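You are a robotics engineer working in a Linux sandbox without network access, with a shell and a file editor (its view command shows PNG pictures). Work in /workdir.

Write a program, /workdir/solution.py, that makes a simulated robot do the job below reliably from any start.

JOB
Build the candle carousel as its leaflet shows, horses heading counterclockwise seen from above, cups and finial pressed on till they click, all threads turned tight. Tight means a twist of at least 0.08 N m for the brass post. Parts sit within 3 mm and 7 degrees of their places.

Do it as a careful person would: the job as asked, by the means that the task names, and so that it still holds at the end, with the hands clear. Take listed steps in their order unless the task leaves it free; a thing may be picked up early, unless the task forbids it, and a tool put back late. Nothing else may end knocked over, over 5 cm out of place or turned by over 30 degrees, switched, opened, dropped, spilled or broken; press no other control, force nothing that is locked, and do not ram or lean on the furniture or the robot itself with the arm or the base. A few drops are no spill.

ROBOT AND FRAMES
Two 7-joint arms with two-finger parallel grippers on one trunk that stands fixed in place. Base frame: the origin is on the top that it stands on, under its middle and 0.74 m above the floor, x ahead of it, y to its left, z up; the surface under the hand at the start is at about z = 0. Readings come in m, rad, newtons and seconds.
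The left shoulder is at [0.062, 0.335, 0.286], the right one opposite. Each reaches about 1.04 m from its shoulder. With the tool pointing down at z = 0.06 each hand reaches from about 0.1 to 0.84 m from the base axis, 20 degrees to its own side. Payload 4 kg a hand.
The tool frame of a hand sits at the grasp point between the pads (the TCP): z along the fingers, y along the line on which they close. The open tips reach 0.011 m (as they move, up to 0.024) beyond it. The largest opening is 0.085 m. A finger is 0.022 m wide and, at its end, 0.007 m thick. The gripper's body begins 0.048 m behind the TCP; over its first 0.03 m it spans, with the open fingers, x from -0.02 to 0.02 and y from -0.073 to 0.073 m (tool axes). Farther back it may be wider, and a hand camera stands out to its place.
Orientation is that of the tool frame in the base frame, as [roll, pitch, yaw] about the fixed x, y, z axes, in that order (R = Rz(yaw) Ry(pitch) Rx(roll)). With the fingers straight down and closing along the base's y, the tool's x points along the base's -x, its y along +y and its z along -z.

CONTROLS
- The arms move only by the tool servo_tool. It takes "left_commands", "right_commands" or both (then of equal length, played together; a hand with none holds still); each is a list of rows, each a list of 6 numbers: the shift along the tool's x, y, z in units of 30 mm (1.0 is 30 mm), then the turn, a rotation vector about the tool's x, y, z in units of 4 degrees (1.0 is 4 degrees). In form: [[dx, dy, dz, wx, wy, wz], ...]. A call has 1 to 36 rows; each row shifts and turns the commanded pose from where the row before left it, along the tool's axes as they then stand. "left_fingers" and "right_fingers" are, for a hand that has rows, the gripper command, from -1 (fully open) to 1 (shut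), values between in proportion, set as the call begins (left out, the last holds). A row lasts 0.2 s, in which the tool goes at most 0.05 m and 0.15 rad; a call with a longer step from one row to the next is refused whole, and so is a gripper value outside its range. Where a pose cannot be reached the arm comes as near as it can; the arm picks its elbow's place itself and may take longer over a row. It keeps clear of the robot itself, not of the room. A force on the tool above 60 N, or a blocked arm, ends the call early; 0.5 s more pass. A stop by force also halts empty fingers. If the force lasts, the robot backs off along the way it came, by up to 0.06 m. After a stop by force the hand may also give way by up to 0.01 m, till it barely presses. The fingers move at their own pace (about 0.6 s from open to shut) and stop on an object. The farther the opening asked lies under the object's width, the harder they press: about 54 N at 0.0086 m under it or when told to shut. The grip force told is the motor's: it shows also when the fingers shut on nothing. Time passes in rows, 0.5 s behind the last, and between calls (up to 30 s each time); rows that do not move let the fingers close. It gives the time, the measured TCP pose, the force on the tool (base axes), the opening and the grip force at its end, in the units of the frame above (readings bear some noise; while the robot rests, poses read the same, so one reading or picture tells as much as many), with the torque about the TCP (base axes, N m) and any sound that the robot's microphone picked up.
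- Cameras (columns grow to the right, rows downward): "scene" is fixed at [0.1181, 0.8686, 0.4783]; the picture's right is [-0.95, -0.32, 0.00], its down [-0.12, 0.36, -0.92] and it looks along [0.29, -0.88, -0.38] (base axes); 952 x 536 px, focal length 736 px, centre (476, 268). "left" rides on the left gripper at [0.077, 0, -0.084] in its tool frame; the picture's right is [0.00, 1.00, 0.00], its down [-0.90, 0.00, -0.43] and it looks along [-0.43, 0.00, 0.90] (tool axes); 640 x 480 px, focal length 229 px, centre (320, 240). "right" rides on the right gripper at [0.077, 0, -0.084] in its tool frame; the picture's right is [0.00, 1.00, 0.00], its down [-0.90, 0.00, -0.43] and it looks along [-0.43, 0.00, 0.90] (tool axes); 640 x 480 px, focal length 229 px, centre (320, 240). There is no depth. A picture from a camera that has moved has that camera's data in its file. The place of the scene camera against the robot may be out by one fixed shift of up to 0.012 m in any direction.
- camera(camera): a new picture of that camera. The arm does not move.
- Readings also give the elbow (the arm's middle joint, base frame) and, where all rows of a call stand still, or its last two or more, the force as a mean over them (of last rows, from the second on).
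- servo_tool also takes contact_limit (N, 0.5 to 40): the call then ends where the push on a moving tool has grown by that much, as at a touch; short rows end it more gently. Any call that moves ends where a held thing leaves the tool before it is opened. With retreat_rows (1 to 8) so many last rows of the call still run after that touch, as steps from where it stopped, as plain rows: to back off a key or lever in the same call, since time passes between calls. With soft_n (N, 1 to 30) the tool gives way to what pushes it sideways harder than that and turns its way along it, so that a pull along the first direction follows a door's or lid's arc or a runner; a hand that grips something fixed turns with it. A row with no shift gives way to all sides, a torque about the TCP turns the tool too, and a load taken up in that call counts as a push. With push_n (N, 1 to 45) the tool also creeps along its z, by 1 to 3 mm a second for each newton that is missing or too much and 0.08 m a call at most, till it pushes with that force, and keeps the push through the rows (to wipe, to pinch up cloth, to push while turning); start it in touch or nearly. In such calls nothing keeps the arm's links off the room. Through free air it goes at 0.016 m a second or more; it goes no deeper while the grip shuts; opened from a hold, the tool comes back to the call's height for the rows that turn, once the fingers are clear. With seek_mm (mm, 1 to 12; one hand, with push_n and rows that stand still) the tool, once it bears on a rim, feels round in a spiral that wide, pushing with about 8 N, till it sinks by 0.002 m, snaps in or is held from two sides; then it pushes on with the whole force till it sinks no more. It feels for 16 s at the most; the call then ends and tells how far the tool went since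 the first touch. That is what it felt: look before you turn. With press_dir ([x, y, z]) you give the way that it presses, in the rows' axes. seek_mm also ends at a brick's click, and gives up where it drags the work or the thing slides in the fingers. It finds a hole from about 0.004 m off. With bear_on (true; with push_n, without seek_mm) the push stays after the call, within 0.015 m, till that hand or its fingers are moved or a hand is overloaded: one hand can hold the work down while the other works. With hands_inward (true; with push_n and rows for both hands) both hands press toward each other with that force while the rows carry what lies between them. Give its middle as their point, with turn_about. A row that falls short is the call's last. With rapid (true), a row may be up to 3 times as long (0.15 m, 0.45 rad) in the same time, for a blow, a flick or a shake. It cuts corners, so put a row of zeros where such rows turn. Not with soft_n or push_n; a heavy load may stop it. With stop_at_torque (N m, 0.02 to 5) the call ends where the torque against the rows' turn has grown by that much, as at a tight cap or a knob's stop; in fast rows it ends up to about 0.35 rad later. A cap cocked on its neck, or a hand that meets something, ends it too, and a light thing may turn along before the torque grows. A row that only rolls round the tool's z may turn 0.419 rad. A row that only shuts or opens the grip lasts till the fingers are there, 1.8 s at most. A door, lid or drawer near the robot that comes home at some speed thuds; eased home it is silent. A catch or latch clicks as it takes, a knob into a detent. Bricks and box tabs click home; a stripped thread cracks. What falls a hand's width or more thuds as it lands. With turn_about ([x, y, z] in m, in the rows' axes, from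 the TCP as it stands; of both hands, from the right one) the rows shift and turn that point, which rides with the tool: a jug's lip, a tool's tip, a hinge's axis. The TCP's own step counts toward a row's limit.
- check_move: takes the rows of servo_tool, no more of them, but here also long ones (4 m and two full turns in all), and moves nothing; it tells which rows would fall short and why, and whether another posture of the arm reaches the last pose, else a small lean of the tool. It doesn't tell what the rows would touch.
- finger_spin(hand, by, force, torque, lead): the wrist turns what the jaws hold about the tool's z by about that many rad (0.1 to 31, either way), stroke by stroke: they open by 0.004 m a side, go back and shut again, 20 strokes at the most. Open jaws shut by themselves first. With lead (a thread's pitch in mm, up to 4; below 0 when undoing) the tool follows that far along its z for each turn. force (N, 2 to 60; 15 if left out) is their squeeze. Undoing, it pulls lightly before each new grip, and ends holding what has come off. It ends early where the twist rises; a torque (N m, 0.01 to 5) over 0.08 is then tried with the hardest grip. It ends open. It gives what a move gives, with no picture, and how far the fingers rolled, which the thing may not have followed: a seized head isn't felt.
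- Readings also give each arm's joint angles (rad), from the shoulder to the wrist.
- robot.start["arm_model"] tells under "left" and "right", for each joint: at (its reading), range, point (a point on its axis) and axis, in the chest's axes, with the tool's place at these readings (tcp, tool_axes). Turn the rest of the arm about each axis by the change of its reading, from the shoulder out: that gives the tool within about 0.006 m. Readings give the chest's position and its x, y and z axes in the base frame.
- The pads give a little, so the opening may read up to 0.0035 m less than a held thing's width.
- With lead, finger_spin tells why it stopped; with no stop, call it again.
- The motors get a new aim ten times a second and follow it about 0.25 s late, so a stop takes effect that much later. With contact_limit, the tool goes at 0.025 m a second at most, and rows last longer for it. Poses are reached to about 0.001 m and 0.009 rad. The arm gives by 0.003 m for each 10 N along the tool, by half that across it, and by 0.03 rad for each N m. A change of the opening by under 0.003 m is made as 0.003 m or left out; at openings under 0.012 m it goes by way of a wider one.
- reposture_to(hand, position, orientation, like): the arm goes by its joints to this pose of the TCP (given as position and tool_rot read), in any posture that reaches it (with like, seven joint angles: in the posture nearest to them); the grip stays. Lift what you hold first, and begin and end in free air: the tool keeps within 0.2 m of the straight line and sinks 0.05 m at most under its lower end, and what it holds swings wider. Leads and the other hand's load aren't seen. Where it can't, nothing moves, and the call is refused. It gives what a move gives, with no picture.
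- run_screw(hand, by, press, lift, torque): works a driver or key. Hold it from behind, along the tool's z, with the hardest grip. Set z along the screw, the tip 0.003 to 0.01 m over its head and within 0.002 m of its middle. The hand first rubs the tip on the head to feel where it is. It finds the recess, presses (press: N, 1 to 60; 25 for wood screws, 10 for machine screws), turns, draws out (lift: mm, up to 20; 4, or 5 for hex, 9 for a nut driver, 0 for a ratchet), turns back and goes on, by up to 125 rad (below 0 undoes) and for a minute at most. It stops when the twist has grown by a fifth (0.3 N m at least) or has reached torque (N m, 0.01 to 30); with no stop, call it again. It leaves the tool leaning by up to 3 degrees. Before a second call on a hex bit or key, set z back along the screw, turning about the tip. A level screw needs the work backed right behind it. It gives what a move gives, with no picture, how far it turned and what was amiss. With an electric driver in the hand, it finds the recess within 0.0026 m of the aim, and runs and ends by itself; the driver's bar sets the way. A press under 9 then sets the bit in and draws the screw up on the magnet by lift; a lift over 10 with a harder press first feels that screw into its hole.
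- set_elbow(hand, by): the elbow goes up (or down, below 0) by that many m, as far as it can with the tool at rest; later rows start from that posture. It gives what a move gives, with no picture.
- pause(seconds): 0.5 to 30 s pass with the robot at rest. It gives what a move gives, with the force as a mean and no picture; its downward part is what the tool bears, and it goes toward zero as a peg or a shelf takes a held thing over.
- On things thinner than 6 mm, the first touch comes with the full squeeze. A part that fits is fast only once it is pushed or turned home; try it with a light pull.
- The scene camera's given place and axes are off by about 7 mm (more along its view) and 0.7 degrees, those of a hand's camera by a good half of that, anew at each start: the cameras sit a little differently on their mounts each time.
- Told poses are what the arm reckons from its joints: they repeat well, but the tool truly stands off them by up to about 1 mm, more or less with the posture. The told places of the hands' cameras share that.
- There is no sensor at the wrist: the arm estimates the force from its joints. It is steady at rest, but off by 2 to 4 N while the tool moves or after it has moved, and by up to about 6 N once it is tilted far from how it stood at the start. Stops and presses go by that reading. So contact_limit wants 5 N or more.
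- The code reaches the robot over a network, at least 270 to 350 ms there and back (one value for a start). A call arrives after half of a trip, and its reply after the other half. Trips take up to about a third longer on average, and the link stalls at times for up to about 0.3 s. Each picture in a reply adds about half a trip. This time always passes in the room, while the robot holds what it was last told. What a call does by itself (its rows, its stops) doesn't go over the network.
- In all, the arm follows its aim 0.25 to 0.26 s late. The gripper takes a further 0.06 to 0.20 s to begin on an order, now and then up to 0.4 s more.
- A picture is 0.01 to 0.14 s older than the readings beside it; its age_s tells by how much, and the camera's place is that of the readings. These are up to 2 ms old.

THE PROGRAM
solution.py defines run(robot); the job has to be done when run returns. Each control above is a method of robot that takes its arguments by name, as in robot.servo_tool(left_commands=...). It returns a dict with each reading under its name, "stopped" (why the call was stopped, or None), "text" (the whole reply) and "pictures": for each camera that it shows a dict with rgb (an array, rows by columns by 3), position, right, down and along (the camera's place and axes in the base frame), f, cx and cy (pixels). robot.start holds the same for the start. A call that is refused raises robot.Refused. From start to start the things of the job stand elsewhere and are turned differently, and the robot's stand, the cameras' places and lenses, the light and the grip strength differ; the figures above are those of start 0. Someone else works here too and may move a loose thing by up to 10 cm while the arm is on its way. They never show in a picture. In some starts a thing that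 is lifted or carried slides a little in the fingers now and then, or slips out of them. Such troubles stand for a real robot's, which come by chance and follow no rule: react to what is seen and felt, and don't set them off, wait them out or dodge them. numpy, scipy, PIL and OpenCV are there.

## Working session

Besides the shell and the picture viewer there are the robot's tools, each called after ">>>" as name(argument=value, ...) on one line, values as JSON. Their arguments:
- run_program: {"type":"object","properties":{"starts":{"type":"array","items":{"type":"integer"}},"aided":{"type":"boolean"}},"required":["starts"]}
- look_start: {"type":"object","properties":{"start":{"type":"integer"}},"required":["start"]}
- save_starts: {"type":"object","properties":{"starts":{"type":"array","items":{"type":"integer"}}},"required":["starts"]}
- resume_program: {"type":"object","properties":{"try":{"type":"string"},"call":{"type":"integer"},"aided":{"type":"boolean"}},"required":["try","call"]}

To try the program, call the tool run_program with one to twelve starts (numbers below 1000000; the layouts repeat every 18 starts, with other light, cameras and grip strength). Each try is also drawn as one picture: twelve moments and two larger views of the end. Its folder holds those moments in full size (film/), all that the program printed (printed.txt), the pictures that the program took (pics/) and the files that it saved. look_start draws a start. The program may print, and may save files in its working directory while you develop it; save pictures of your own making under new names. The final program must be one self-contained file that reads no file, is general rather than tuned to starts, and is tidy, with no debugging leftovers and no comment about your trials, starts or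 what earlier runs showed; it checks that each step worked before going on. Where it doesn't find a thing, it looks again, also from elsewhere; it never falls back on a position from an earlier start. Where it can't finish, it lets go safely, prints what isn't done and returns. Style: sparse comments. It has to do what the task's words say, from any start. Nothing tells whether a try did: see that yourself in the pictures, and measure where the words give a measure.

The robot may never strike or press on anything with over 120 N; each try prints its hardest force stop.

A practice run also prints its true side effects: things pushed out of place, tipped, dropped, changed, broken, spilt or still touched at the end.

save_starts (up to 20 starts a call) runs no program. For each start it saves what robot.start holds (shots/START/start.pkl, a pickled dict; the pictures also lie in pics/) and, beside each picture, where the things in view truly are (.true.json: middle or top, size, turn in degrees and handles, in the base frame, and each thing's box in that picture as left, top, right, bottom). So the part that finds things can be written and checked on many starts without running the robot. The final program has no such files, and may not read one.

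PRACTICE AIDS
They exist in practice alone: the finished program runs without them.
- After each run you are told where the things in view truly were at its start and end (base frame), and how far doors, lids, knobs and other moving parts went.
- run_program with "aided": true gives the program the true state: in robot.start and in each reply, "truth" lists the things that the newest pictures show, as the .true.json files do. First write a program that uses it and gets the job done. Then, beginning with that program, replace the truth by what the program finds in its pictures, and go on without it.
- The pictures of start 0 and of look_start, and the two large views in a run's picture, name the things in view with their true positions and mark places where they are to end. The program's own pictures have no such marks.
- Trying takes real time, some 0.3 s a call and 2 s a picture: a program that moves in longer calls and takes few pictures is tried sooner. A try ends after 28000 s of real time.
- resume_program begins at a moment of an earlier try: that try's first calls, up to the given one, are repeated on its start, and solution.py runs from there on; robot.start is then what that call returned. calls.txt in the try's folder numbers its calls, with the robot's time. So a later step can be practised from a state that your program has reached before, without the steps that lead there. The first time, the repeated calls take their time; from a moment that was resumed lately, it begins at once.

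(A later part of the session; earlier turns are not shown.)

```bash
cd /workdir && cat src/g_scene.py
```

```text
# ---------------------------------------------------------------- keeping track of the table

# In the leaflet's order: the height of a seated part's foot, how far above that it first meets what it goes on,
# how far above that it counts as having found its way in, and the hand's greatest tilt.
Seat = namedtuple('Seat', 'foot entry slack steepest', defaults=[STEEPEST])
SEATS = {'cup': Seat(0.022, 0.008, 0.004), 'post': Seat(0.022, 0.010, 0.0065, 0.05),
         'turntable': Seat(0.036, 0.158, 0.012), 'horse': Seat(0.040, 0.0075, 0.003),
         'candle': Seat(0.034, 0.014, 0.007), 'canopy': Seat(0.106, 0.088, 0.012),
         'fan': Seat(0.148, 0.046, 0.012), 'finial': Seat(0.1845, 0.0095, 0.005)}
POCKET_RADIUS = 0.0391
BASE_TOP, TURNTABLE_TOP = 0.022, 0.047
LARGE = ('base', 'turntable', 'canopy', 'fan', 'post', 'block')
FAST = ('base', 'cup', 'post', 'finial')
SPINNING = (('turntable', 'horse'), ('canopy',), ('fan',))
# Where each hand takes its pictures: x, y and yaw.
SURVEY = {'left': [(0.47, y, 0) for y in (0.72, 0.52, 0.32, 0.12)] + [(0.13, -0.05, -0.5)]
          + [(0.24, y, 0) for y in (0.12, 0.32, 0.52, 0.72)],
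          'right': [(0.47, y, 0) for y in (-0.62, -0.44, -0.26, -0.08)] + [(0.13, 0.1, 0.5)]
          + [(0.24, y, 0) for y in (-0.08, -0.26, -0.44, -0.62)]}
# Each further survey is shifted in x, y and z, and turned.
SURVEY_CHANGES = [(0, 0, 0, 0), (0.07, 0.09, -0.03, 0.7), (-0.04, -0.08, -0.05, -0.7), (0.03, 0.15, 0.03, 1.4)]


def around(point, reach):
    return point[:2] - reach, point[:2] + reach


def perches(seat):
    """Poses of a horse with one end of its plinth in the pocket and the other on the rim."""
    return [seat @ frame((end * (0.017 - shift), 0, 0), (0, end * np.arctan2(0.007, 0.0346 - shift), 0))
            @ frame((-end * 0.017, 0, 0)) for end in (1, -1) for shift in (0.002, 0.006, 0.01, 0.014, 0.018)]


class Scene:
    def __init__(self, robot):
        self.robot = robot
        readings = dict(robot.start)
        self.arms = [Arm(robot, side, readings) for side in ('left', 'right')]
        self.lenses = {arm: Lens(inverse(arm.pose) @ camera_pose(robot.start['pictures'][arm.side])) for arm in self.arms}
        feet = [frame((*arm.shoulder[:2], 0)) for arm in self.arms]
        self.fixed = [Thing('mast', np.eye(4), MAST)] + [Thing('pedestal', foot, PEDESTAL) for foot in feet]
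        self.upper_arms = {arm: Thing('arm', foot, UPPER_ARM_AT_REST) for arm, foot in zip(self.arms, feet)}
        self.things, self.doubted, self.clutter = [], [], np.zeros((0, 3))
        self.first_things, self.first_views = [], []
        self.changes = itertools.cycle(SURVEY_CHANGES)

    def all_but(self, *things):
        """What stands on the table, other than these things and those in a hand."""
        originals = [thing.original for thing in (*things, *(arm.load for arm in self.arms)) if thing]
        return [thing for thing in self.fixed + self.things if thing not in originals]

    def of_kind(self, kind, placed):
        return [thing for thing in self.things if thing.kind == kind and thing.placed == placed]

    @property
    def base(self):
        return next((thing for thing in self.things if thing.kind == 'base'), None)

    @property
    def work(self):
        return [thing for thing in self.things if thing.placed or thing.kind == 'base']

    def missing(self, kinds):
        counts = Counter({kind: COUNTS.get(kind, 1) for kind in kinds})
        return counts - Counter(thing.kind for thing in self.things)

    def to_do(self):
        return [kind for kind in SEATS if len(self.of_kind(kind, True)) < COUNTS[kind]]

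    def seats(self, kind):
        if kind == 'horse':
            turntable = self.of_kind('turntable', True)[0].pose
            poses = [turntable @ spin(angle) @ upright((POCKET_RADIUS, 0, 0), PI / 2) for angle in POCKET_ANGLES]
        else:
            poses = [self.base.pose @ stud for stud in STUDS] if COUNTS[kind] == 4 else [self.base.pose]
        return [shifted(pose, UP * (SEATS[kind].foot - pose[2, 3])) for pose in poses]

    def free_seats(self, kind):
        return [seat for seat in self.seats(kind)
                if all(norm((seat - part.pose)[:2, 3]) > 0.02 for part in self.of_kind(kind, True))]

    def room_for(self, part, arm=None):
        idle = [thing for other, thing in self.upper_arms.items() if arm and other is not arm]
        return Room(np.vstack([self.clutter] + [thing.points for thing in self.all_but(part) + idle]))

    def look(self, arm):
        picture = self.robot.camera(camera=arm.side)['pictures'][arm.side]
        return View(picture, self.lenses[arm], arm.opening, arm.held)

    def travel(self, arm, goal, opening=None):
        """Moves the hand through free air; False if there is no way."""
        width = arm.opening if opening is None else opening
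        path, _ = self.room_for(None, arm).route(arm, arm.joints, arm.pose, goal, width, arm.load, bool(arm.load))
        if path:
            arm.servo(path + path[-1:], opening)
        return bool(path) and norm(arm.pose[:3, 3] - goal[:3, 3]) < 0.012 and norm(arm.reading('ft_force')) < 14

    def park(self, arm):
        if norm(arm.pose - arm.home) > 0.03 and not self.travel(arm, arm.home):
            arm.rise(max(arm.home[2, 3] - arm.pose[2, 3], 0))
        if np.abs(arm.joints - arm.posture(arm.home)[0][0]).max() > 0.3:
            arm.reposture(arm.home)

    def tour(self, arm, poses):
        """Takes a picture from each of the poses that the hand can get to."""
        views = [self.look(arm) for pose in poses
                 if arm.posture(pose)[1][0] > 0 and self.travel(arm, pose, None if arm.load else 0.085)]
        if not arm.load:
            self.park(arm)
        return views

    def survey(self):
        dx, dy, dz, turn = next(self.changes)
        return [view for arm in self.arms for view in self.tour(arm, [
            tool_pose((x + dx, y + dy * arm.sign, 0.3 + dz), yaw + turn * arm.sign) for x, y, yaw in SURVEY[arm.side]])]

    def look_round(self, first, centre, stand=(0.07, 0.23)):
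        """Pictures of a spot from several sides, each from higher up or farther off where there is no room."""
        views = []
        for arm in sorted(self.arms, key=lambda other: other is not first):
            if len(views) < 3 and (arm is first or not first.load):
                room = self.room_for(None, arm)
                stands = [(-0.12, 0.3)] if arm.load else [stand, (0.07, 0.23), (0.07, 0.28), (0, 0.3)]
                sides = [[tool_pose((*centre[:2], z), yaw) @ frame((out, 0, 0)) for out, z in stands]
                         for yaw in heading(centre - arm.shoulder) + rad([-135, -45, 45, 135])]
                sides = [[pose for pose in side if arm.posture(pose)[1][0] > 0 and room.hand_gap(0.085, pose) > 0.025]
                         for side in sides]
                views += self.tour(arm, [side[0] for side in sides if side])
        return views

    def calibrate(self, arm, views):
        out = (self.base.middle - arm.shoulder)[:2]
        spot = arm.shoulder[:2] + out * min(1, 0.66 / norm(out))
        stops = [(-2.2, 0.2), (-0.75, 0.2), (0.75, 0.2), (2.2, 0.2), (1.5, 0.13), (0, 0.13), (-1.5, 0.13)]
        close = self.tour(arm, [tool_pose((*spot, z), heading(out) + yaw) for yaw, z in stops])
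        lens, base = self.lenses[arm], self.base
        mine = [view for view in views if view.lens is lens and view.inside(view.project(base.middle), 20)]
        calibrate(lens, mine + close, base, self.all_but(base))
        return close

    def explore(self):
        for arm in self.arms[::-1]:
            arm.rise(max(arm.home[2, 3] - arm.pose[2, 3], 0))
            arm.reposture(arm.home)
        self.first_views = self.survey()
        views = list(self.first_views)
        self.fixed += find_leaflets(views)
        self.things = detect(Counter(LARGE), views, self.fixed, least=0.3)
        if not self.base:
            views += self.survey() + self.survey()
            self.things = detect(Counter(LARGE), views, self.fixed, least=0.3)
        if self.base:
            for arm in self.arms:
                views += self.calibrate(arm, views)
        self.things = []
        for kinds in (LARGE, COUNTS):
            self.things += detect(self.missing(kinds), views, self.all_but())
        if self.missing(COUNTS):
            views += self.survey()
            self.things += detect(self.missing(COUNTS), views, self.all_but(), fallen=FALLEN)
        if not self.base:
            raise Trouble('the base is not in sight')
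        self.clutter = find_clutter(views, self.all_but())
        self.first_things = [thing.at(thing.pose) for thing in self.all_but()]

    def move(self, things, motion):
        for thing in things:
            thing.pose = motion @ thing.pose

    def about_post(self, angle):
        return self.base.pose @ spin(angle) @ inverse(self.base.pose)

    def find_turn(self, things, views, span):
        """Turns the things about the post, by up to the span, to where their outlines fit the pictures."""
        others = self.all_but(*things)

        def worth(angle):
            moved = [thing.at(self.about_post(angle) @ thing.pose) for thing in things]
            pockets = sum(pocket_contrast(thing, views, others + [other for other in moved if other is not thing])
                          for thing in moved if thing.kind == 'turntable')
            return edge_hits(moved, views, others).sum() + 5 * pockets + 10 * (angle == 0)

        count = int(np.ceil(span / 0.06))
        self.move(things, self.about_post(max(0.06 * np.arange(-count, count + 1), key=worth)))
        self.move(things, fit(things, views, others, [0.001, 0.001, 0, 0, 0, 0.06], self.base.pose, (4, 2)))

    def sight_work(self, views, span=0.36, reaches=(8, 4, 2)):
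        """Measures anew where the base stands and how the parts on the post are turned; False if it is not there."""
        fast = [thing for thing in self.work if thing.kind in FAST]
        others = self.all_but(*fast)
        self.move(self.work, fit(fast, views, others, [0.004, 0.004, 0, 0, 0, 0.05], self.base.pose, reaches))
        for kinds in SPINNING:
            group = [thing for thing in self.work if thing.kind in kinds]
            if group:
                self.find_turn(group, views[:2], span if len(group) > 1 else PI / FOLDS[kinds[0]])
        return snugness(fast, views, others) > 0.4

    def find_work(self, views):
        """Finds the base, with all that is on it, after it has been moved."""
        work, others, grid = self.work, self.all_but(*self.work), Grid(*around(self.base.middle, 0.25))

        def rim_fit(guess):
            motion = frame((guess.pose - self.base.pose)[:3, 3])
            base, shown = self.base.at(motion @ self.base.pose), best_views(guess, views, others)
            rest = others + [thing.at(motion @ thing.pose) for thing in work if thing is not self.base]
            nudge = fit([base], shown, rest, [0.01, 0.01, 0, 0, 0, 0], np.eye(4), (14, 8, 4))
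            return snugness([base.at(nudge @ base.pose)], shown, rest), nudge @ motion, shown

        def worth(angle):
            things = [thing.at(self.about_post(angle) @ thing.pose) for thing in work]
            return sum(score(thing, shown[:2], others + [other for other in things if other is not thing])
                       for thing in things if thing.kind in ('base', 'cup')) - 0.02 * abs(angle)

        guesses = [self.base] + proposals('base', np.eye(4), grid, grid.colours(views, others), 5)
        _, motion, shown = max(map(rim_fit, guesses), key=lambda found: found[0])
        self.move(work, motion)
        self.move(work, self.about_post(max(rad(np.arange(-180, 180, 4)), key=worth)))
        self.sight_work(shown, PI)

    def is_gone(self, thing, views):
        """Whether the pictures show that the thing is not as it was thought to be; if it is, it is measured anew."""
        others = self.all_but(thing)
        shown = [view for view in best_views(thing, views, others)
                 if agreement(thing, view, others)[1] > 0.6 and norm(thing.middle - view.pose[:3, 3]) < 0.5]
        if not shown:
            return False
        if thing.placed:
            wrong = [shifted(thing.pose, UP * SEATS[thing.kind].entry)]
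            if thing.kind == 'horse':
                wrong += [thing.pose @ spin(PI)] + perches(thing.pose)
            quality, *rivals = (score(thing.at(pose), shown, others) for pose in [thing.pose] + wrong)
            return quality < max(0.15, max(rivals) - 0.05)
        seen = settle(thing, shown, others)
        if len(shown) > 1:
            thing.pose = seen.pose
        return score(seen, shown, others) < 0.25

    def on_the_work(self, wanted, views):
        """Poses, each with its score, of the wanted parts on or against the work, or on a seat."""
        known, middle, ranked = self.all_but(), self.base.middle, []
        decks = [(wanted, SHAPES['base'].high[0], BASE_TOP)]
        if self.to_do()[0] in ('horse', 'candle'):
            decks.append((wanted & Counter(horse=3, candle=4), SHAPES['turntable'].high[0], TURNTABLE_TOP))
        for kinds, radius, floor in decks:
            found = [(quality, thing) for quality, thing in candidates(kinds, views, known, around(middle, radius), FALLEN, floor)
                     if norm((thing.middle - middle)[:2]) < radius]
            ranked += found + list(leaning(found, views, known))
        for kind in set(wanted) & set(PROPPED):
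            ranked += leaning(candidates({kind: 1}, views, known, around(middle, 0.2), PROPPED), views, known, 0)
        for kind in set(wanted) & set(self.to_do()[:1]):
            folds = FOLDS.get(kind, 0)
            yaws = [0, PI] if kind == 'horse' else np.arange(0, 2 * PI / folds, 0.1) if folds else [0]
            for seat in self.free_seats(kind):
                poses = [shifted(seat, UP * SEATS[kind].slack * (kind in FAST)) @ spin(yaw) for yaw in yaws]
                for pose in poses + perches(seat) * (kind == 'horse'):
                    thing = Thing(kind, pose, placed=True)
                    ranked.append((score(thing, best_views(thing, views, known) or views, known), thing))
        return [(quality * ramp(snugness([thing], best_views(thing, views, known), known), 0.2, 0.45), thing)
                for quality, thing in ranked if quality > 0.3]

    def is_seated(self, part):
        """Whether a part that has dropped on to a seat can stay as it is."""
        if not part.placed or part.kind in FAST:
            return False
        return part.kind != 'horse' or any(norm(part.pose - seat) < 0.2 for seat in self.seats('horse'))

    def is_doubted(self, part):
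        return any(other.kind == part.kind and norm(other.middle - part.middle) < 0.02 for other in self.doubted)

    def is_decoy(self, part):
        """Whether something like the fallen part lay there from the outset, while all of its kind were elsewhere."""
        things = self.first_things
        if (lean(part.pose) < 0.1 or sum(thing.kind == part.kind for thing in things) < COUNTS[part.kind]
                or any(overlap(thing, part) for thing in things)):
            return False
        shown = best_views(part, self.first_views, things)
        return bool(shown) and score(part, shown, things) > 0.25

    def showing_base(self, views):
        return [view for view in best_views(self.base, views, self.all_but(self.base))
                if agreement(self.base, view, [])[1] > 0.5]

    def locate(self, wanted, views, area, least, guesses):
        """Takes in, and returns, those of the wanted parts that the pictures show."""
        if not wanted:
            return []
        known = self.all_but()
        ranked = candidates(wanted, views, known, area, FALLEN)
        ranked += [(score(guess, best_views(guess, views, known) or views, known), guess) for guess in guesses]
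        ranked += list(leaning(ranked, views, known))
        if self.showing_base(views):
            ranked += self.on_the_work(wanted, views)
        ranked = [(least + (quality - least) * (0.1 if self.is_doubted(part) else 1), part) for quality, part in ranked
                  if quality > least and not self.is_decoy(part)]
        found = pick_out(ranked, wanted, known, least)
        for part in found:
            part.placed = self.is_seated(part)
            self.clutter = self.clutter[norm(self.clutter - part.middle, axis=1) > part.shape.radius + 0.005]
        self.things += found
        return found

    def review(self, views, area, least, guesses=()):
        """Brings what is known up to date with the pictures, and returns the missing parts found in them."""
        shown = self.showing_base(views)
        if shown and not self.sight_work(shown, PI):
            self.find_work(views)
        wide = self.locate(self.missing(PROPPED), views, area, least, guesses)
        for thing in self.all_but(*self.fixed, *wide):
            if (thing not in self.work or thing.kind in ('horse', 'candle')) and self.is_gone(thing, views):
                self.things.remove(thing)
        return wide + self.locate(self.missing(COUNTS), views, area, least, guesses)

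    def search(self, arm, centre, least=0.42):
        """Looks round the spot, then over the whole table, and then closely at what has turned up."""
        under_canopy = self.of_kind('canopy', True) and norm(centre - self.base.middle) < 0.01
        views = self.look_round(arm, centre, (0.14, 0.14) if under_canopy else (0.07, 0.23))
        found = self.review(views, around(centre, 0.3), least)
        if self.missing(COUNTS) and not arm.load:
            found += self.review(self.survey(), TABLE, least)
        for part in found:
            views = self.look_round(arm, part.middle, (0.07, part.middle[2] + 0.12)) if part in self.things else []
            if len(views) > 2:
                self.things.remove(part)
                self.review(views, around(part.middle, 0.08), least, [part])
```

```bash
cd /workdir && cat src/h_task.py
```

```text
# ---------------------------------------------------------------- building

MOST_TRIES = 16
COVERS = {'horse': ('fan', 'canopy'), 'candle': ('fan',)}


class Builder(Scene):
    def __init__(self, robot):
        super().__init__(robot)
        self.arm, self.refuge, self.misses, self.spurned = self.arms[0], None, 0, []

    def aim(self, goal, within, point=(0, 0, 0)):
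        """Goes to the pose, then shifts till that point of the tool is where it should be."""
        arm = self.arm
        arm.servo(blend(arm.pose, goal, 0.015) + [goal])
        for _ in range(3):
            miss = apply(goal, point) - apply(arm.pose, point)
            if norm(miss * (1, 1, 0.3)) < within:
                break
            arm.line(shifted(arm.pose, miss))

    def go_over(self, goal, shift, opening=None):
        self.refuge = None
        if not self.travel(self.arm, shifted(goal, shift), opening):
            raise Trouble('the hand did not get there')
        self.refuge = self.arm.pose

    def come_down(self, plan):
        """Brings the open fingers round the part, as it is seen from just above."""
        arm, part = plan.arm, plan.part
        self.arm, arm.width = arm, plan.width
        self.spurned.append(plan)
        self.go_over(plan.pick, plan.hover, plan.opening)
        grip, view, others = inverse(part.pose) @ plan.pick, self.look(arm), self.all_but(part)
        if agreement(part, view, others)[1] > 0.4:
            seen = settle(part, [view], others, 0.004, 0.1, (8, 4, 2))
            if max(score(thing, [view], others) for thing in (part, seen)) < 0.25:
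                raise Trouble(f'the {part.kind} is not where it was')
            part.pose = seen.pose
        pick = part.pose @ grip
        arm.line(shifted(pick, UP * 0.004), 0.006, contact_limit=9)
        if arm.pose[2, 3] > pick[2, 3] + 0.007:
            raise Trouble(f'the hand met something over the {part.kind}')
        self.aim(pick, 0.0006 if part.kind == 'post' else 0.0015)
        return grip

    def fetch(self, plan):
        arm, part, grip = plan.arm, plan.part, self.come_down(plan)
        arm.stand(opening=plan.width - SQUEEZE)
        if not arm.grips:
            raise Trouble(f'the {part.kind} is not in the fingers')
        held = inverse(arm.pose) @ part.pose
        arm.load, self.misses = part.at(shifted(held, (0, inverse(grip)[1, 3] - held[1, 3], 0))), 0
        arm.servo([shifted(arm.pose, UP * 0.005)] + blend(arm.pose, shifted(arm.pose, plan.hover), 0.015))

    def check_hold(self, view):
        """Allows for the load having slid down in the fingers; a part that fits closely is then gripped anew."""
        arm, others = self.arm, self.all_but()
        lowered = [arm.held.at(shifted(arm.held.pose, -UP * drop)) for drop in np.arange(-0.004, 0.017, 0.002)]
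        part = max(lowered, key=lambda thing: snugness([thing], [view], others))
        part.pose = fit([part], [view], others, [0.0003, 0.0003, 0.002, 0, 0, 0], np.eye(4), (3, 2)) @ part.pose
        if arm.held.bottom - part.bottom > 0.006:
            arm.load.pose = inverse(arm.pose) @ part.pose
            if SEATS[part.kind].slack < 0.01:
                raise Trouble(f'the {part.kind} has slid in the fingers')

    def press(self, force, **options):
        return self.arm.stand(5, push_n=force, press_dir=self.arm.down, **options)

    def insert(self, seat):
        """Lowers the load on to its seat, feeling for the way in wherever it lands on a rim."""
        arm, entry, slack = self.arm, SEATS[self.arm.load.kind].entry, SEATS[self.arm.load.kind].slack
        arm.sounds = ''
        for seeks_left in reversed(range(4 if entry > 0.03 else 3)):
            height = arm.held.pose[2, 3] - seat[2, 3]
            arm.rise(-height - 0.006, 0.004 if height > 0.03 else 0.002, contact_limit=6)
            if arm.held.pose[2, 3] - seat[2, 3] < slack or 'snap' in arm.sounds:
                return
            if seeks_left:
                self.press(8, seek_mm=3)
        raise Trouble(f'the {arm.load.kind} does not go in')

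    def click_home(self):
        arm = self.arm
        for force in (25, 35, 45):
            if 'snap' not in arm.sounds:
                self.press(force)
        if 'snap' not in arm.sounds:
            arm.rise(-0.01, 0.001, contact_limit=8)
        if 'snap' not in arm.sounds:
            raise Trouble(f'the {arm.load.kind} did not click')

    def screw_tight(self):
        """Starts the thread under a light push, so that it holds the post while the fingers take a new grip."""
        arm = self.arm
        arm.servo([arm.pose @ spin(angle) for angle in np.clip(np.arange(-2, 10) * 0.1, 0, 0.8)], push_n=5)
        for _ in range(4):
            reply = arm.take(self.robot.finger_spin(hand=arm.side, by=12, force=20, torque=0.13, lead=1))
            if 'torque asked' in str(reply['stopped']):
                return
            if arm.opening < arm.width - 0.005:
                break
        raise Trouble('the post did not come tight')

    def release(self, pose, placed):
        arm, part = self.arm, self.arm.load.original
        part.pose, part.placed, arm.load, self.spurned = pose, placed, None, []
        arm.stand(opening=arm.width + RELEASE_GAP)
        arm.rise(HOVER, 0.012)

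    def deliver(self, seat, place):
        arm, part = self.arm, self.arm.load.original
        kind, entry = part.kind, SEATS[part.kind].entry
        self.go_over(place, UP * (entry + PLACE_HOVER))
        view = self.look(arm)
        self.check_hold(view)
        if not self.sight_work([view]):
            if not self.sight_work(self.look_round(arm, self.base.middle) + [view]):
                raise Trouble('the base is not where it was')
            self.go_over(place, UP * (entry + PLACE_HOVER))
        seat = min(self.seats(kind), key=lambda pose: norm((pose - seat)[:2, 3]))
        if kind != 'horse':
            seat = upright(seat[:3, 3], heading(arm.held.pose[:3, 0]))
        self.aim(shifted(seat @ inverse(arm.load.pose), UP * (entry + 0.007)), 0.0006, arm.load.pose[:3, 3])
        self.insert(seat)
        if kind in ('cup', 'finial'):
            self.click_home()
        if kind == 'post':
            self.screw_tight()
        self.release(seat, True)
        view = self.look(arm)
        self.sight_work([view])
        if kind not in FAST and score(part, [view], self.all_but(part)) < 0.3:
            self.things.remove(part)
            raise Trouble(f'the {kind} is not to be seen in its place')

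    def set_down(self, stops):
        arm = self.arm
        found = onward(arm, stops, self.room_for(None, arm), 0)
        if not found:
            raise Trouble(f'there is no room to put the {arm.load.kind} down')
        self.go_over(found[1], UP * PLACE_HOVER)
        arm.rise(-arm.held.bottom - 0.003, 0.002, contact_limit=5)
        self.release(shifted(arm.held.pose, -UP * arm.held.bottom), False)

    def free_spots(self, part):
        """Places on the table within easy reach, the roomiest first."""
        points = self.room_for(part).points
        spots = np.array(list(itertools.product(np.arange(0.16, 0.5, 0.02), np.arange(-0.5, 0.7, 0.02))))
        room = np.minimum(cdist(spots, points[points[:, 2] < 0.15, :2]).min(1) - part.shape.radius, 0.06)
        reach = cdist(spots, [arm.shoulder[:2] for arm in self.arms])
        charge = 0.02 * (ramp(reach, 0.62, 0.8) + ramp(reach, 0.3, 0.15)).sum(1) - room
        order = np.argsort(charge + 0.02 * norm(spots - part.middle[:2], axis=1))
        chosen = []
        for spot in spots[order][room[order] > 0.01]:
            if all(norm(spot - other) > 0.09 for other in chosen):
                chosen.append(spot)
        return chosen[:6]

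    def put_aside(self):
        part = self.arm.load.original
        tips = [(0, 0)] + STEADY[part.kind] * bool(lean(part.pose) > 0.1)
        self.set_down([stop for spot in self.free_spots(part) for stop in stops_at(spot, part.kind, tips)])

    def take_off(self, part):
        """Lifts a part off the post again, to get at what is under it."""
        plan = pinch_from_above(self.arms, part, self.room_for)
        if not plan:
            raise Trouble(f'there is no way to lift the {part.kind} off')
        self.fetch(plan)
        part.placed = False
        self.arm.rise(SEATS[part.kind].entry + PLACE_HOVER - HOVER, 0.01)

    def transfers(self, parts, goals, steepest=STEEPEST):
        """The ways to bring one of the parts to a goal, the best first, and those like one that has failed later."""
        def charge(plan):
            return plan.charge + sum(3 for failed in self.spurned if failed.arm is plan.arm
                                     and norm((failed.pick - plan.pick) * (1, 1, 1, 30)) < 1)

        return sorted(options(self.arms, parts, goals, self.room_for, steepest), key=charge)

    def to_seats(self, parts, seats):
        kind = parts[0].kind
        return [plan for plan in self.transfers(parts, seats, SEATS[kind].steepest) if kind != 'horse' or plan.width < 0.02]

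    def staging(self, part, seats=None):
        """A transfer to a free spot from which the part can be taken to a seat or, without seats, be stood up."""
        kind, lying = part.kind, STEADY[part.kind] * bool(lean(part.pose) > 0.1)
        for spot in self.free_spots(part):
            stops = stops_at(spot, kind, [(0, 0)] + lying * (kind != 'horse') if seats else lying)
            there = stops and self.transfers([part], stops)
            left = [part.at(stop) for stop in stops if any(plan.seat is stop for plan in there)]
            on = left and (self.to_seats(left, seats) if seats else self.transfers(left, stops_at(spot, kind, [(0, 0)])))
            both = [([plan for plan in there if plan.seat is stop], [plan for plan in on if plan.part.pose is stop])
                    for stop in stops]
            for first, second in sorted(filter(all, both), key=lambda pair: pair[0][0].charge + pair[1][0].charge)[:4]:
                plan = (first_feasible(second, self.room_for, SEATS[kind].entry if seats else 0, 6)
                        and first_feasible(first, self.room_for, 0, 10))
                if plan:
                    return plan
        return None

    def turn_turntable(self, horses):
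        """Turns a free pocket to where one of the horses can be brought to it; False if that does not help."""
        turntable, = self.of_kind('turntable', True)
        riding = [turntable] + self.of_kind('horse', True)
        for angle in rad([60, -60, 120, -120, 180]):
            self.move(riding, self.about_post(angle))
            seats = self.free_seats('horse')
            helps = (first_feasible(self.to_seats(horses, seats), self.room_for, SEATS['horse'].entry, 10)
                     or any(self.staging(horse, seats) for horse in horses))
            self.move(riding, self.about_post(-angle))
            plan = helps and pinch_from_above(self.arms, turntable, self.room_for)
            if plan:
                self.come_down(plan)
                self.arm.take(self.robot.finger_spin(hand=self.arm.side, by=-angle, force=5))
                self.arm.rise(HOVER, 0.012)
                self.move(riding, self.about_post(angle))
                self.search(self.arm, self.base.middle)
                return True
        return False

    def drag(self, part):
        """Draws a part that leaves no room for the fingers into the open, with their tips on top of it."""
        found = dragging(self.arms, part, self.room_for)
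        if not found:
            return False
        self.arm, touch, shift = found
        self.arm.width = 0.0
        self.go_over(touch, UP * 0.02, 0.0)
        self.arm.rise(-0.025, 0.003, contact_limit=5)
        self.arm.line(shifted(self.arm.pose, shift), 0.005, push_n=6, press_dir=self.arm.down)
        self.arm.rise(HOVER, 0.012)
        self.things.remove(part)
        self.search(self.arm, part.middle + shift)
        return True

    def bring_nearer(self, parts, seats):
        """Helps along parts that cannot go to a seat in one move."""
        for goals, part in itertools.product((seats, None), parts):
            plan = self.staging(part, goals)
            if plan:
                self.fetch(plan)
                return self.set_down([plan.seat])
        if not (parts[0].kind == 'horse' and self.turn_turntable(parts) or any(map(self.drag, parts))):
            raise Trouble(f'there is no way to get a {parts[0].kind} to its place')

    def clear_way(self, kind):
        """Takes up a later part that is in the way of this kind, on the post or fallen against the work."""
        for name in COVERS.get(kind, ()):
            for part in self.of_kind(name, True):
                return self.take_off(part)
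        for name in set(PROPPED) - {kind}:
            for part in self.of_kind(name, False):
                against = lean(part.pose) > 0.1 and norm((part.middle - self.base.middle)[:2]) < 0.15
                plan = against and self.staging(part, self.seats(name))
                if plan:
                    return self.fetch(plan)

    def mount(self, kind):
        """Brings one part to its seat, or a step nearer to that. A grip that has seen a mishap is not used again."""
        if not self.arm.load:
            self.clear_way(kind)
        if self.arm.load:
            return self.put_aside()
        seat, seats, parts = SEATS[kind], self.free_seats(kind), self.of_kind(kind, False)
        if not parts:
            raise Trouble(f'a {kind} is missing')
        plan = first_feasible(self.to_seats(parts, seats), self.room_for, seat.entry)
        if not plan:
            return self.bring_nearer(parts, seats)
        self.fetch(plan)
        found = onward(self.arm, seats, self.room_for(None, self.arm), seat.entry, seat.steepest)
        self.deliver(*(found or (plan.seat, plan.place)))
        if kind in ('horse', 'canopy', 'fan', 'finial') and kind not in self.to_do():
            self.search(self.arm, self.base.middle)

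    def back_off(self):
        """Gets the hand, with its load if it still has one, up out of the work."""
        arm = self.arm
        if arm.load:
            part, arm.load = arm.load, None
            arm.stand(opening=arm.width - SQUEEZE)
            if arm.grips:
                arm.load = part
            else:
                self.things.remove(part.original)
        if self.refuge is not None and arm.pose[2, 3] < self.refuge[2, 3] - 0.005:
            if not arm.load:
                arm.stand(opening=max(arm.opening, arm.width + RELEASE_GAP))
            arm.rise(0.012, 0.004)
            arm.line(shifted(self.refuge, UP * 0.005), 0.01)
        self.refuge = None

    def recover(self):
        """Takes stock after a step has failed; when it has failed often, its parts are looked for afresh."""
        spot = self.arm.pose[:3, 3]
        self.back_off()
        if self.misses % 3 == 0 and not self.arm.load:
            self.doubted += self.of_kind(self.to_do()[0], False)
            self.things = [thing for thing in self.things if thing not in self.doubted]
        elsewhere = self.arm.load or norm(spot - self.arm.home[:3, 3]) < 0.01
        self.search(self.arm, self.base.middle if elsewhere else spot, 0.42 if self.misses < 3 else 0.3)

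    def build(self):
        tries, upset = Counter(), False
        while self.to_do() and tries[len(self.work)] < MOST_TRIES and not self.of_kind('finial', True):
            tries[len(self.work)] += 1
            try:
                if upset:
                    self.recover()
                else:
                    self.mount(self.to_do()[0])
                    self.park(self.arm)
                upset = False
            except (Trouble, self.robot.Refused) as trouble:
                print('Trouble:', trouble)
                upset, self.misses = True, self.misses + 1

    def stand_down(self):
        self.back_off()
        if self.arm.load:
            self.put_aside()
        self.park(self.arm)


def run(robot):
    builder = Builder(robot)
    try:
        builder.explore()
        builder.build()
        builder.stand_down()
    except (Trouble, robot.Refused) as trouble:
        print('Stopped:', trouble)
    print('Not done: ' + ', '.join(builder.to_do()) if builder.to_do() else 'The carousel is built.')
```

```bash
cd /workdir && cat src/a_geom.py src/b_shapes.py src/c_arm.py
```

```text
"""Builds the candle carousel: cups, post, turntable, horses, candles, canopy, fan, finial."""
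import itertools
from collections import Counter, namedtuple

import cv2
import numpy as np
from scipy import ndimage
from scipy.optimize import least_squares
from scipy.spatial import ConvexHull
from scipy.spatial.distance import cdist
from scipy.spatial.transform import Rotation

PI = np.pi
UP = np.array([0.0, 0.0, 1.0])
rad = np.radians
norm = np.linalg.norm


class Trouble(Exception):
    """A step did not work."""


# ---------------------------------------------------------------- geometry

def frame(position=(0, 0, 0), turn=(0, 0, 0)):
    pose = np.eye(4)
    pose[:3, :3] = Rotation.from_rotvec(np.array(turn, float)).as_matrix()
    pose[:3, 3] = position
    return pose


def spin(angle):
    return frame(turn=(0, 0, angle))


def upright(position, yaw=0.0):
    return frame(position, (0, 0, yaw))


def tool_pose(position, yaw, tilt=0.0):
    """Fingers down, camera toward yaw; a positive tilt points the fingers toward yaw, camera on top."""
    return upright(position, yaw) @ frame(turn=(0, -tilt, 0)) @ frame(turn=(PI, 0, 0))


def inverse(pose):
    return np.linalg.inv(pose)


def apply(pose, points):
    return np.asarray(points, float) @ pose[:3, :3].T + pose[:3, 3]


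def shifted(pose, shift):
    out = pose.copy()
    out[:3, 3] += shift
    return out


def rotvec(pose):
    return Rotation.from_matrix(pose[:3, :3]).as_rotvec()


def wrap(angle):
    return (angle + PI) % (2 * PI) - PI


def heading(vector):
    return np.arctan2(vector[1], vector[0])


def lean(pose):
    return np.arccos(np.clip(pose[2, 2], -1, 1))


def swing(start, end):
    """Rotation vector of the shortest turn between two unit vectors."""
    axis = np.cross(start, end)
    return axis / max(norm(axis), 1e-9) * np.arctan2(norm(axis), np.dot(start, end))


def ring(radius, z, sides, centre=(0, 0)):
    a = np.arange(sides) * 2 * PI / sides
    return np.stack([centre[0] + radius * np.cos(a), centre[1] + radius * np.sin(a), np.full(sides, z)], 1)


def lathe(profile, sides=24, centre=(0, 0)):
    """Corners of a convex solid of revolution, from (radius, z) pairs."""
    return np.vstack([ring(r, z, sides, centre) for r, z in profile])


def cylinder(radius, low, high, sides=24, centre=(0, 0)):
    return lathe([(radius, low), (radius, high)], sides, centre)


def box(x, y, z):
    return np.array(list(itertools.product(x, y, z)), float)


def slab(outline, half):
    """An outline in x, z, drawn out along y."""
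    return np.array([(x, y, z) for x, z in outline for y in (-half, half)], float)


class Shape:
    """A union of coloured convex solids, each given by its corners."""

    def __init__(self, solids, scale=0.001):
        self.colours = [colour for colour, _ in solids]
        self.corners = [np.asarray(corners, float) * scale for _, corners in solids]
        self.hulls = [ConvexHull(corners) for corners in self.corners]
        planes = [np.unique(np.round(hull.equations, 7), axis=0) for hull in self.hulls]
        self.first = np.cumsum([0] + [len(p) for p in planes[:-1]])
        self.planes = np.vstack(planes).astype(np.float32)
        self.all_corners = np.vstack(self.corners)
        self.low, self.high = self.all_corners.min(0), self.all_corners.max(0)
        self.middle = (self.low + self.high) / 2
        self.radius = norm(self.all_corners - self.middle, axis=1).max()
        self.skins = {}

    def distances(self, points):
        """Lower bound of the distance from each point to each solid."""
        offsets = points.astype(np.float32) @ self.planes[:, :3].T + self.planes[:, 3]
        return np.maximum.reduceat(offsets, self.first, axis=1)

    def clearance(self, pose, points, reach=0.03):
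        local = (points - pose[:3, 3]) @ pose[:3, :3]
        local = local[((local > self.low - reach) & (local < self.high + reach)).all(1)]
        return min(reach, self.distances(local).min()) if len(local) else reach

    def cast(self, origin, rays):
        """Distance to, and number of, the first solid that each ray meets."""
        height = self.planes[:, :3] @ origin.astype(np.float32) + self.planes[:, 3]
        slope = rays.astype(np.float32) @ self.planes[:, :3].T
        slope[np.abs(slope) < 1e-9] = 1e-9
        t = -height / slope
        enter = np.maximum.reduceat(np.where(slope < 0, t, -np.inf), self.first, axis=1)
        leave = np.minimum.reduceat(np.where(slope > 0, t, np.inf), self.first, axis=1)
        enter[(enter >= leave) | (enter <= 0)] = np.inf
        return enter.min(1), enter.argmin(1)

    def skin(self, spacing):
        """Points over the outer surface."""
        if spacing not in self.skins:
            points = []
            for hull in self.hulls:
                for a, b, c in hull.points[hull.simplices]:
                    n = int(np.ceil(max(norm(a - b), norm(b - c), norm(c - a)) / spacing * 1.5))
                    i, j = np.triu_indices(n + 1)
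                    points.append(a + np.outer(i / n, b - a) + np.outer(1 - j / n, c - a))
            points = np.vstack(points)
            points = points[np.argsort(-norm(points - self.middle, axis=1))]
            points = points[np.unique(np.round(points / spacing), axis=0, return_index=True)[1]]
            self.skins[spacing] = points[self.distances(points).min(1) > -0.0005]
        return self.skins[spacing]


# ---------------------------------------------------------------- shapes, in mm

def tip_reach(opening):
    """How far the fingertips stand beyond the TCP, in m."""
    return 0.024 - 0.0572 + np.sqrt(0.0572 ** 2 - (opening / 2 - 0.006) ** 2)


def hand_shape(opening, made={}):
    gap = round(opening * 500)
    if gap not in made:
        tip = tip_reach(gap / 500) * 1000
        knuckle = (63 + gap * 0.24, -66 - gap * 0.55)

        def link(outline, half):
            return np.array([(x, y, z) for y, z in outline for x in (-half, half)])

        finger = [box((-11, 11), (gap, gap + 7.5), (tip - 38, tip)),
                  box((-8.5, 8.5), (gap + 7, gap + 14.5), (tip - 40, tip - 6)),
                  link([(gap + 2, tip - 37), (gap + 17, tip - 36), (gap + 31, tip - 42), (gap + 31, tip - 52),
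                        (gap + 2, tip - 48)], 13.5),
                  link([(gap + 1, tip - 42), (gap + 13, tip - 44), (20, -82), (7, -78)], 19),
                  link([(gap + 19, tip - 48), (gap + 31, tip - 46), (knuckle[0], knuckle[1] + 5),
                        (knuckle[0], knuckle[1] - 6), (30, -95)], 16)]
        body = [link([(-15, -48), (15, -48), (40, -80), (40, -102), (-40, -102), (-40, -80)], 17),
                cylinder(39, -165, -99, 12), cylinder(47, -350, -160, 12),
                slab([(62, -100), (87, -83), (101, -105), (78, -118)], 14),
                slab([(35, -108), (70, -97), (72, -108), (35, -122)], 8),
                box((30, 76), (-46, 46), (-167, -134)), box((-56, -28), (-22, 22), (-121, -82))]
        made[gap] = Shape([('black', s) for s in finger + [s * (1, -1, 1) for s in finger] + body])
    return made[gap]


MAST = Shape([('black', cylinder(52, 0, 50, 12)), ('black', cylinder(40, 50, 92, 12)),
              ('black', box((-130, 66), (-27, 27), (88, 116))),
              ('black', np.vstack([ring(22, 100, 8), ring(22, 800, 8, (-210, 0))]))])
PEDESTAL = Shape([('white', cylinder(48, 0, 200, 12)), ('white', cylinder(70, 200, 335, 12))])
UPPER_ARM_AT_REST = Shape([('white', cylinder(65, 335, 750, 12))])

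STUDS = [upright((0.084 * np.cos(a), 0.084 * np.sin(a), 0.022)) for a in rad([45, 135, 225, 315])]
POCKET_ANGLES = rad([30, 150, 270])


def canopy_sector(number):
    a = rad(30 * number + np.linspace(0, 30, 4))
    return np.vstack([np.c_[r * np.cos(a), r * np.sin(a), np.full(4, z)]
                      for r, z in ((58, 0), (58, 8), (14, 29.6), (14, 0))])


def fan_blade(number):
    flat = np.array([(x, y, z) for x, y in ((12, -2.4), (12, 2.4), (79.5, -14.5), (79.5, 15), (83.6, -11.5),
                                            (83.6, 12)) for z in (-1, 1)])
    return apply(spin(number * PI / 4) @ frame((0, 0, 8), (0.382, 0, 0)), flat)


BALL = np.linspace(-1.1, 1.5, 8)
SHAPES = {
    'base': Shape([('red', lathe([(105.7, 0), (105.7, 18.6), (102.5, 21.8)], 72)),
                   ('blue', cylinder(101.85, 21.7, 22, 72)), ('gold', cylinder(3.3, 22, 32, 12))]
                  + [('gold', cylinder(3, 22, 29.7, 12, stud[:2, 3] * 1000)) for stud in STUDS]),
    'cup': Shape([('gold', lathe([(13, 0), (17, 3.8)])), ('gold', cylinder(10.4, 3.8, 26))]),
    'post': Shape([('gold', cylinder(13.7, 0, 14)), ('gold', cylinder(5.85, 14, 161.5, 16)),
                   ('gold', cylinder(3.4, 161.5, 172, 12))]),
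    'turntable': Shape([('gold', cylinder(55.6, 0, 11.3, 48)), ('red', cylinder(12, 11.3, 96.5)),
                        ('red', cylinder(9.4, 96.5, 134))]
                       + [('shade', apply(spin(a), box((31.4, 46.8), (-17.6, 17.6), (10.3, 11.4))))
                          for a in POCKET_ANGLES]),
    'horse': Shape([('green', box((-17, 17), (-7, 7), (0, 9))), ('red', box((-7, 2), (-6.3, 6.3), (32, 40)))]
                   + [('white', slab(outline, 6)) for outline in (
                       [(-15.5, 9), (-10, 9), (-9, 29), (-16, 29)], [(5.5, 9), (11.3, 9), (11.3, 29), (5.5, 29)],
                       [(-16, 28), (14, 28), (14, 39), (-16, 39)], [(-22.5, 24), (-19.5, 24), (-16, 38), (-21, 37)],
                       [(11, 28), (17, 22), (20, 24), (20, 30), (14, 33)], [(2, 39), (14, 39), (14, 53), (9, 53)],
                       [(13, 47), (21, 42), (23.5, 45), (15, 54), (10, 57)])]),
    'candle': Shape([('red', lathe([(6.6, 0), (6.6, 47.7), (2.5, 51.6)]))]),
    'canopy': Shape([(('red', 'white')[k % 2], canopy_sector(k)) for k in range(12)]
                    + [('blue', cylinder(14.3, 28, 42))]),
    'fan': Shape([('gold', fan_blade(k)) for k in range(8)] + [('red', cylinder(15.7, 0, 26))]),
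    'finial': Shape([('gold', cylinder(10.7, 0, 16)),
                     ('gold', lathe(zip(12.35 * np.cos(BALL), 28 + 12.35 * np.sin(BALL))))]),
    'block': Shape([('gold', box((-90, 90), (-19, 19), (0, 16)))]),
}
COUNTS = {'base': 1, 'turntable': 1, 'canopy': 1, 'fan': 1, 'post': 1, 'finial': 1, 'cup': 4, 'candle': 4, 'horse': 3}
FOLDS = {'base': 4, 'turntable': 3, 'canopy': 6, 'fan': 8, 'horse': 1, 'block': 2}
FALLEN = {'cup': [(0, 103), (0, 180)], 'candle': [(0, 90)], 'post': [(0, 93.2)], 'turntable': [(0, 110.8)],
          'finial': [(0, 88)], 'horse': [(91, 0), (-91, 0), (0, 82), (0, -77), (0, -147), (0, 50), (0, -45)],
          'canopy': [(0, 142), (0, 180)], 'fan': [(0, 176)]}
PROPPED = {kind: [(0, tip) for tip in range(30, 160, 25)] for kind in ('turntable', 'canopy', 'fan')}
STEADY = {kind: tips[:4 if kind == 'horse' else 1] for kind, tips in FALLEN.items()}


def resting(kind, tip=(0, 0)):
    """The part tipped by so many degrees about x and y, on the table with its middle over the origin."""
    pose = frame(turn=rad([*tip, 0]))
    middle = apply(pose, SHAPES[kind].middle) * any(tip)
    return shifted(pose, (-middle[0], -middle[1], -apply(pose, SHAPES[kind].all_corners)[:, 2].min()))


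# ---------------------------------------------------------------- arms

UPPER_ARM, FOREARM, WRIST = 0.4208, 0.3144, 0.3099
ROW_SHIFT, ROW_TURN, MOST_ROWS = 0.03, rad(4), 36


def tip_and_yaw(pose):
    tip = swing(-UP, pose[:3, 2])
    return tip, heading((frame(turn=-tip) @ pose)[:3, 0])


def tilt_of(pose):
    return PI - lean(pose)


def shares(count):
    count = int(np.ceil(max(count, 1)))
    return np.arange(1, count + 1) / count


def blend(start, end, step=0.03, turn_step=0.12):
    """Poses along the straight line."""
    shift, turn = end[:3, 3] - start[:3, 3], rotvec(end @ inverse(start))
    return [frame(start[:3, 3] + s * shift, s * turn) @ frame(turn=rotvec(start))
            for s in shares(max(norm(shift) / step, norm(turn) / turn_step))]


def through(corners, step):
    """Poses along straight lines from corner to corner."""
    poses = [pose for a, b in zip(corners, corners[1:]) if norm(a - b) > 1e-6 for pose in blend(a, b, step * 1.2, 0.14)]
    return poses or corners[-1:]


def rows_through(start, poses):
    steps = [inverse(a) @ b for a, b in zip([start] + poses, poses)]
    return [np.r_[step[:3, 3] / ROW_SHIFT, rotvec(step) / ROW_TURN].tolist() for step in steps]


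class Arm:
    def __init__(self, robot, side, readings):
        self.robot, self.side, self.readings = robot, side, readings
        self.sign = 1 if side == 'left' else -1
        model, chest = robot.start['arm_model'][side], np.array(robot.start['chest position'])
        self.zero, self.limits = np.array(model['at']), np.array(model['range'])
        self.points, self.axes = np.array(model['point']) + chest, np.array(model['axis'])
        self.crosses = np.array([np.cross(np.eye(3), axis / norm(axis)) for axis in self.axes])
        self.tool = frame(model['tcp'] + chest, Rotation.from_matrix(np.transpose(model['tool_axes'])).as_rotvec())
        self.shoulder = np.r_[self.points[0, :2], chest[2]]
        self.home = tool_pose(self.shoulder + (0.25, 0.25 * self.sign, 0.07), rad(45) * self.sign)
        self.load, self.width, self.sounds = None, 0.0, ''

    def reading(self, name):
        return np.array(self.readings[f'{self.side}_{name}'], float)

    @property
    def pose(self):
        return frame(self.reading('position'), Rotation.from_euler('xyz', self.reading('tool_rot')).as_rotvec())

    @property
    def joints(self):
        return self.reading('joint angles')

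    @property
    def opening(self):
        return float(self.reading('width'))

    @property
    def down(self):
        return (-self.pose[2, :3]).tolist()

    @property
    def held(self):
        """The load, which is kept in the tool's frame, where it now is in the room."""
        return self.load and self.load.at(self.pose @ self.load.pose)

    @property
    def grips(self):
        return abs(self.opening - self.width) < 0.0035

    def chain(self, joints):
        """The tool's pose, and a point and the direction of each joint's axis."""
        angles = (joints - self.zero)[:, None, None]
        turns = np.eye(3) + np.sin(angles) * self.crosses + (1 - np.cos(angles)) * self.crosses @ self.crosses
        links = np.tile(np.eye(4), (7, 1, 1))
        links[:, :3, :3], links[:, :3, 3] = turns, self.points - np.einsum('kij,kj->ki', turns, self.points)
        for k in range(1, 7):
            links[k] = links[k - 1] @ links[k]
        return (links[6] @ self.tool, np.einsum('kij,kj->ki', links[:, :3, :3], self.points) + links[:, :3, 3],
                np.einsum('kij,kj->ki', links[:, :3, :3], self.axes))

    def follow(self, joints, poses):
        """The joint angles that the arm will take along the poses; None near a limit or a singular posture."""
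        track = [joints]
        margin = np.minimum(0.05, np.abs(self.limits - joints[:, None]) - 0.01)
        for pose in poses:
            for _ in range(2):
                tool, points, axes = self.chain(joints)
                jacobian = np.vstack([np.cross(axes, tool[:3, 3] - points).T, axes.T])
                turn = pose[:3, :3] @ tool[:3, :3].T
                miss = np.r_[pose[:3, 3] - tool[:3, 3], (turn - turn.T)[[2, 0, 1], [1, 2, 0]] / 2]
                joints = joints + jacobian.T @ np.linalg.solve(jacobian @ jacobian.T + 1e-5 * np.eye(6), miss)
            if (((self.limits - joints[:, None]) * (-1, 1) < margin).any() or joints[3] < min(0.3, track[0][3] - 0.05)
                    or np.abs(joints - track[-1]).max() > 0.3):
                return None
            track.append(joints)
        return track[1:]

    def posture(self, poses):
        """For each pose the joint angles with the elbow up, and the room that they leave to the limits."""
        poses = np.reshape(poses, (-1, 4, 4))
        out = poses[:, :3, 3] - WRIST * poses[:, :3, 2] - self.shoulder
        span, azimuth = norm(out, axis=1), np.arctan2(out[:, 1], out[:, 0])
        bend = np.arccos(np.clip((span ** 2 - UPPER_ARM ** 2 - FOREARM ** 2) / (2 * UPPER_ARM * FOREARM), -1, 1))
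        dip = np.arccos(out[:, 2] / span) + np.arctan2(UPPER_ARM * np.sin(bend), FOREARM + UPPER_ARM * np.cos(bend))
        m = Rotation.from_euler('ZY', np.stack([azimuth, dip], 1)).inv().as_matrix() @ poses[:, :3, :3]
        flip = np.where(m[:, 0, 2] < -np.abs(m[:, 1, 2]), -1, 1)
        twist, roll = np.arctan2(flip * m[:, 1, 2], flip * m[:, 0, 2]), np.arctan2(-flip * m[:, 2, 1], flip * m[:, 2, 0])
        pitch = flip * np.arccos(np.clip(m[:, 2, 2], -1, 1))
        room = np.min([(2.5 - bend) * 2, bend - 0.3, 2.3 - np.abs(azimuth), 2 - np.abs(pitch), 3 - np.abs(roll),
                       0.15 + np.maximum(pitch, 0), np.hypot(out[:, 0], out[:, 1]) * 5 - 0.5], axis=0)
        return np.stack([-azimuth * self.sign, dip - bend, 0 * dip, bend, twist * self.sign, pitch,
                         roll * self.sign], 1), room

    def sweep(self, start, end, turns, step):
        """Poses that swing the wrist round the shoulder, with so many extra full turns of the hand."""
        ends = []
        for pose in (start, end):
            out = (pose[:3, 3] - WRIST * pose[:3, 2] - self.shoulder)[:2]
            tip, yaw = tip_and_yaw(spin(-heading(out)) @ pose)
            ends.append(np.array([heading(out), norm(out), pose[2, 3], tip[0], tip[1], yaw]))
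        change = ends[1] - ends[0]
        change[5] = wrap(change[5]) + 2 * PI * turns
        radius = max(norm(pose[:2, 3] - self.shoulder[:2]) for pose in (start, end))
        way = norm([change[0] * radius, change[1], change[2]]) + WRIST * norm(change[3:5])
        poses = []
        for share in shares(max(way / step, (abs(change[0]) + norm(change[3:5]) + abs(change[5])) / 0.135)):
            azimuth, out, z, tip_x, tip_y, yaw = ends[0] + share * change
            pose = spin(azimuth) @ frame((out, 0, z), (tip_x, tip_y, 0)) @ tool_pose((0, 0, 0), yaw)
            poses.append(shifted(pose, (*(self.shoulder + WRIST * pose[:3, 2])[:2], 0)))
        return poses

    def take(self, reply):
        self.readings.update({name: value for name, value in reply.items() if name.startswith(self.side)})
        self.sounds += str(reply.get('heard', ''))
        return reply

    def servo(self, poses, opening=None, **options):
        """Runs through the poses and returns the last reply; only a move that feels its way may end early."""
        if opening is not None:
            options[f'{self.side}_fingers'] = float(np.clip(1 - opening / 0.0425, -1, 1))
        for part in np.array_split(np.array(poses), -(-len(poses) // MOST_ROWS)):
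            rows = rows_through(self.pose, list(part))
            if norm(rows[0][:3]) * ROW_SHIFT > 0.049 or norm(rows[0][3:]) * ROW_TURN > 0.149:
                raise Trouble('the arm fell short')
            reply = self.take(self.robot.servo_tool(**{f'{self.side}_commands': rows}, **options))
            if self.load and ('left the tool' in str(reply['stopped']) or self.opening < self.width - 0.005):
                raise Trouble(f'the {self.load.kind} slipped out')
            if reply['stopped'] and options.keys().isdisjoint({'contact_limit', 'push_n'}):
                raise Trouble(reply['stopped'])
            if reply['stopped']:
                break
        return reply

    def line(self, goal, step=0.03, **options):
        return self.servo(blend(self.pose, goal, step), **options)

    def rise(self, height, step=0.02, **options):
        return self.line(shifted(self.pose, UP * height), step, **options)

    def stand(self, rows=3, **options):
        return self.servo([self.pose] * rows, **options)

    def reaches(self, legs):
        """Asks the robot whether it can follow the legs of a way."""
        spacing = sum(map(len, legs)) / (MOST_ROWS - len(legs))
        poses = [leg[int(round(s * len(leg))) - 1] for leg in legs for s in shares(len(leg) / max(spacing, 1))]
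        try:
            reply = self.robot.check_move(**{f'{self.side}_commands': rows_through(self.pose, poses)})
        except self.robot.Refused:
            return False
        return 'fall short' not in reply['text']

    def reposture(self, pose):
        angles = Rotation.from_matrix(pose[:3, :3]).as_euler('xyz')
        self.take(self.robot.reposture_to(hand=self.side, position=pose[:3, 3].tolist(), orientation=angles.tolist(),
                                          like=self.posture(pose)[0][0].tolist()))
```

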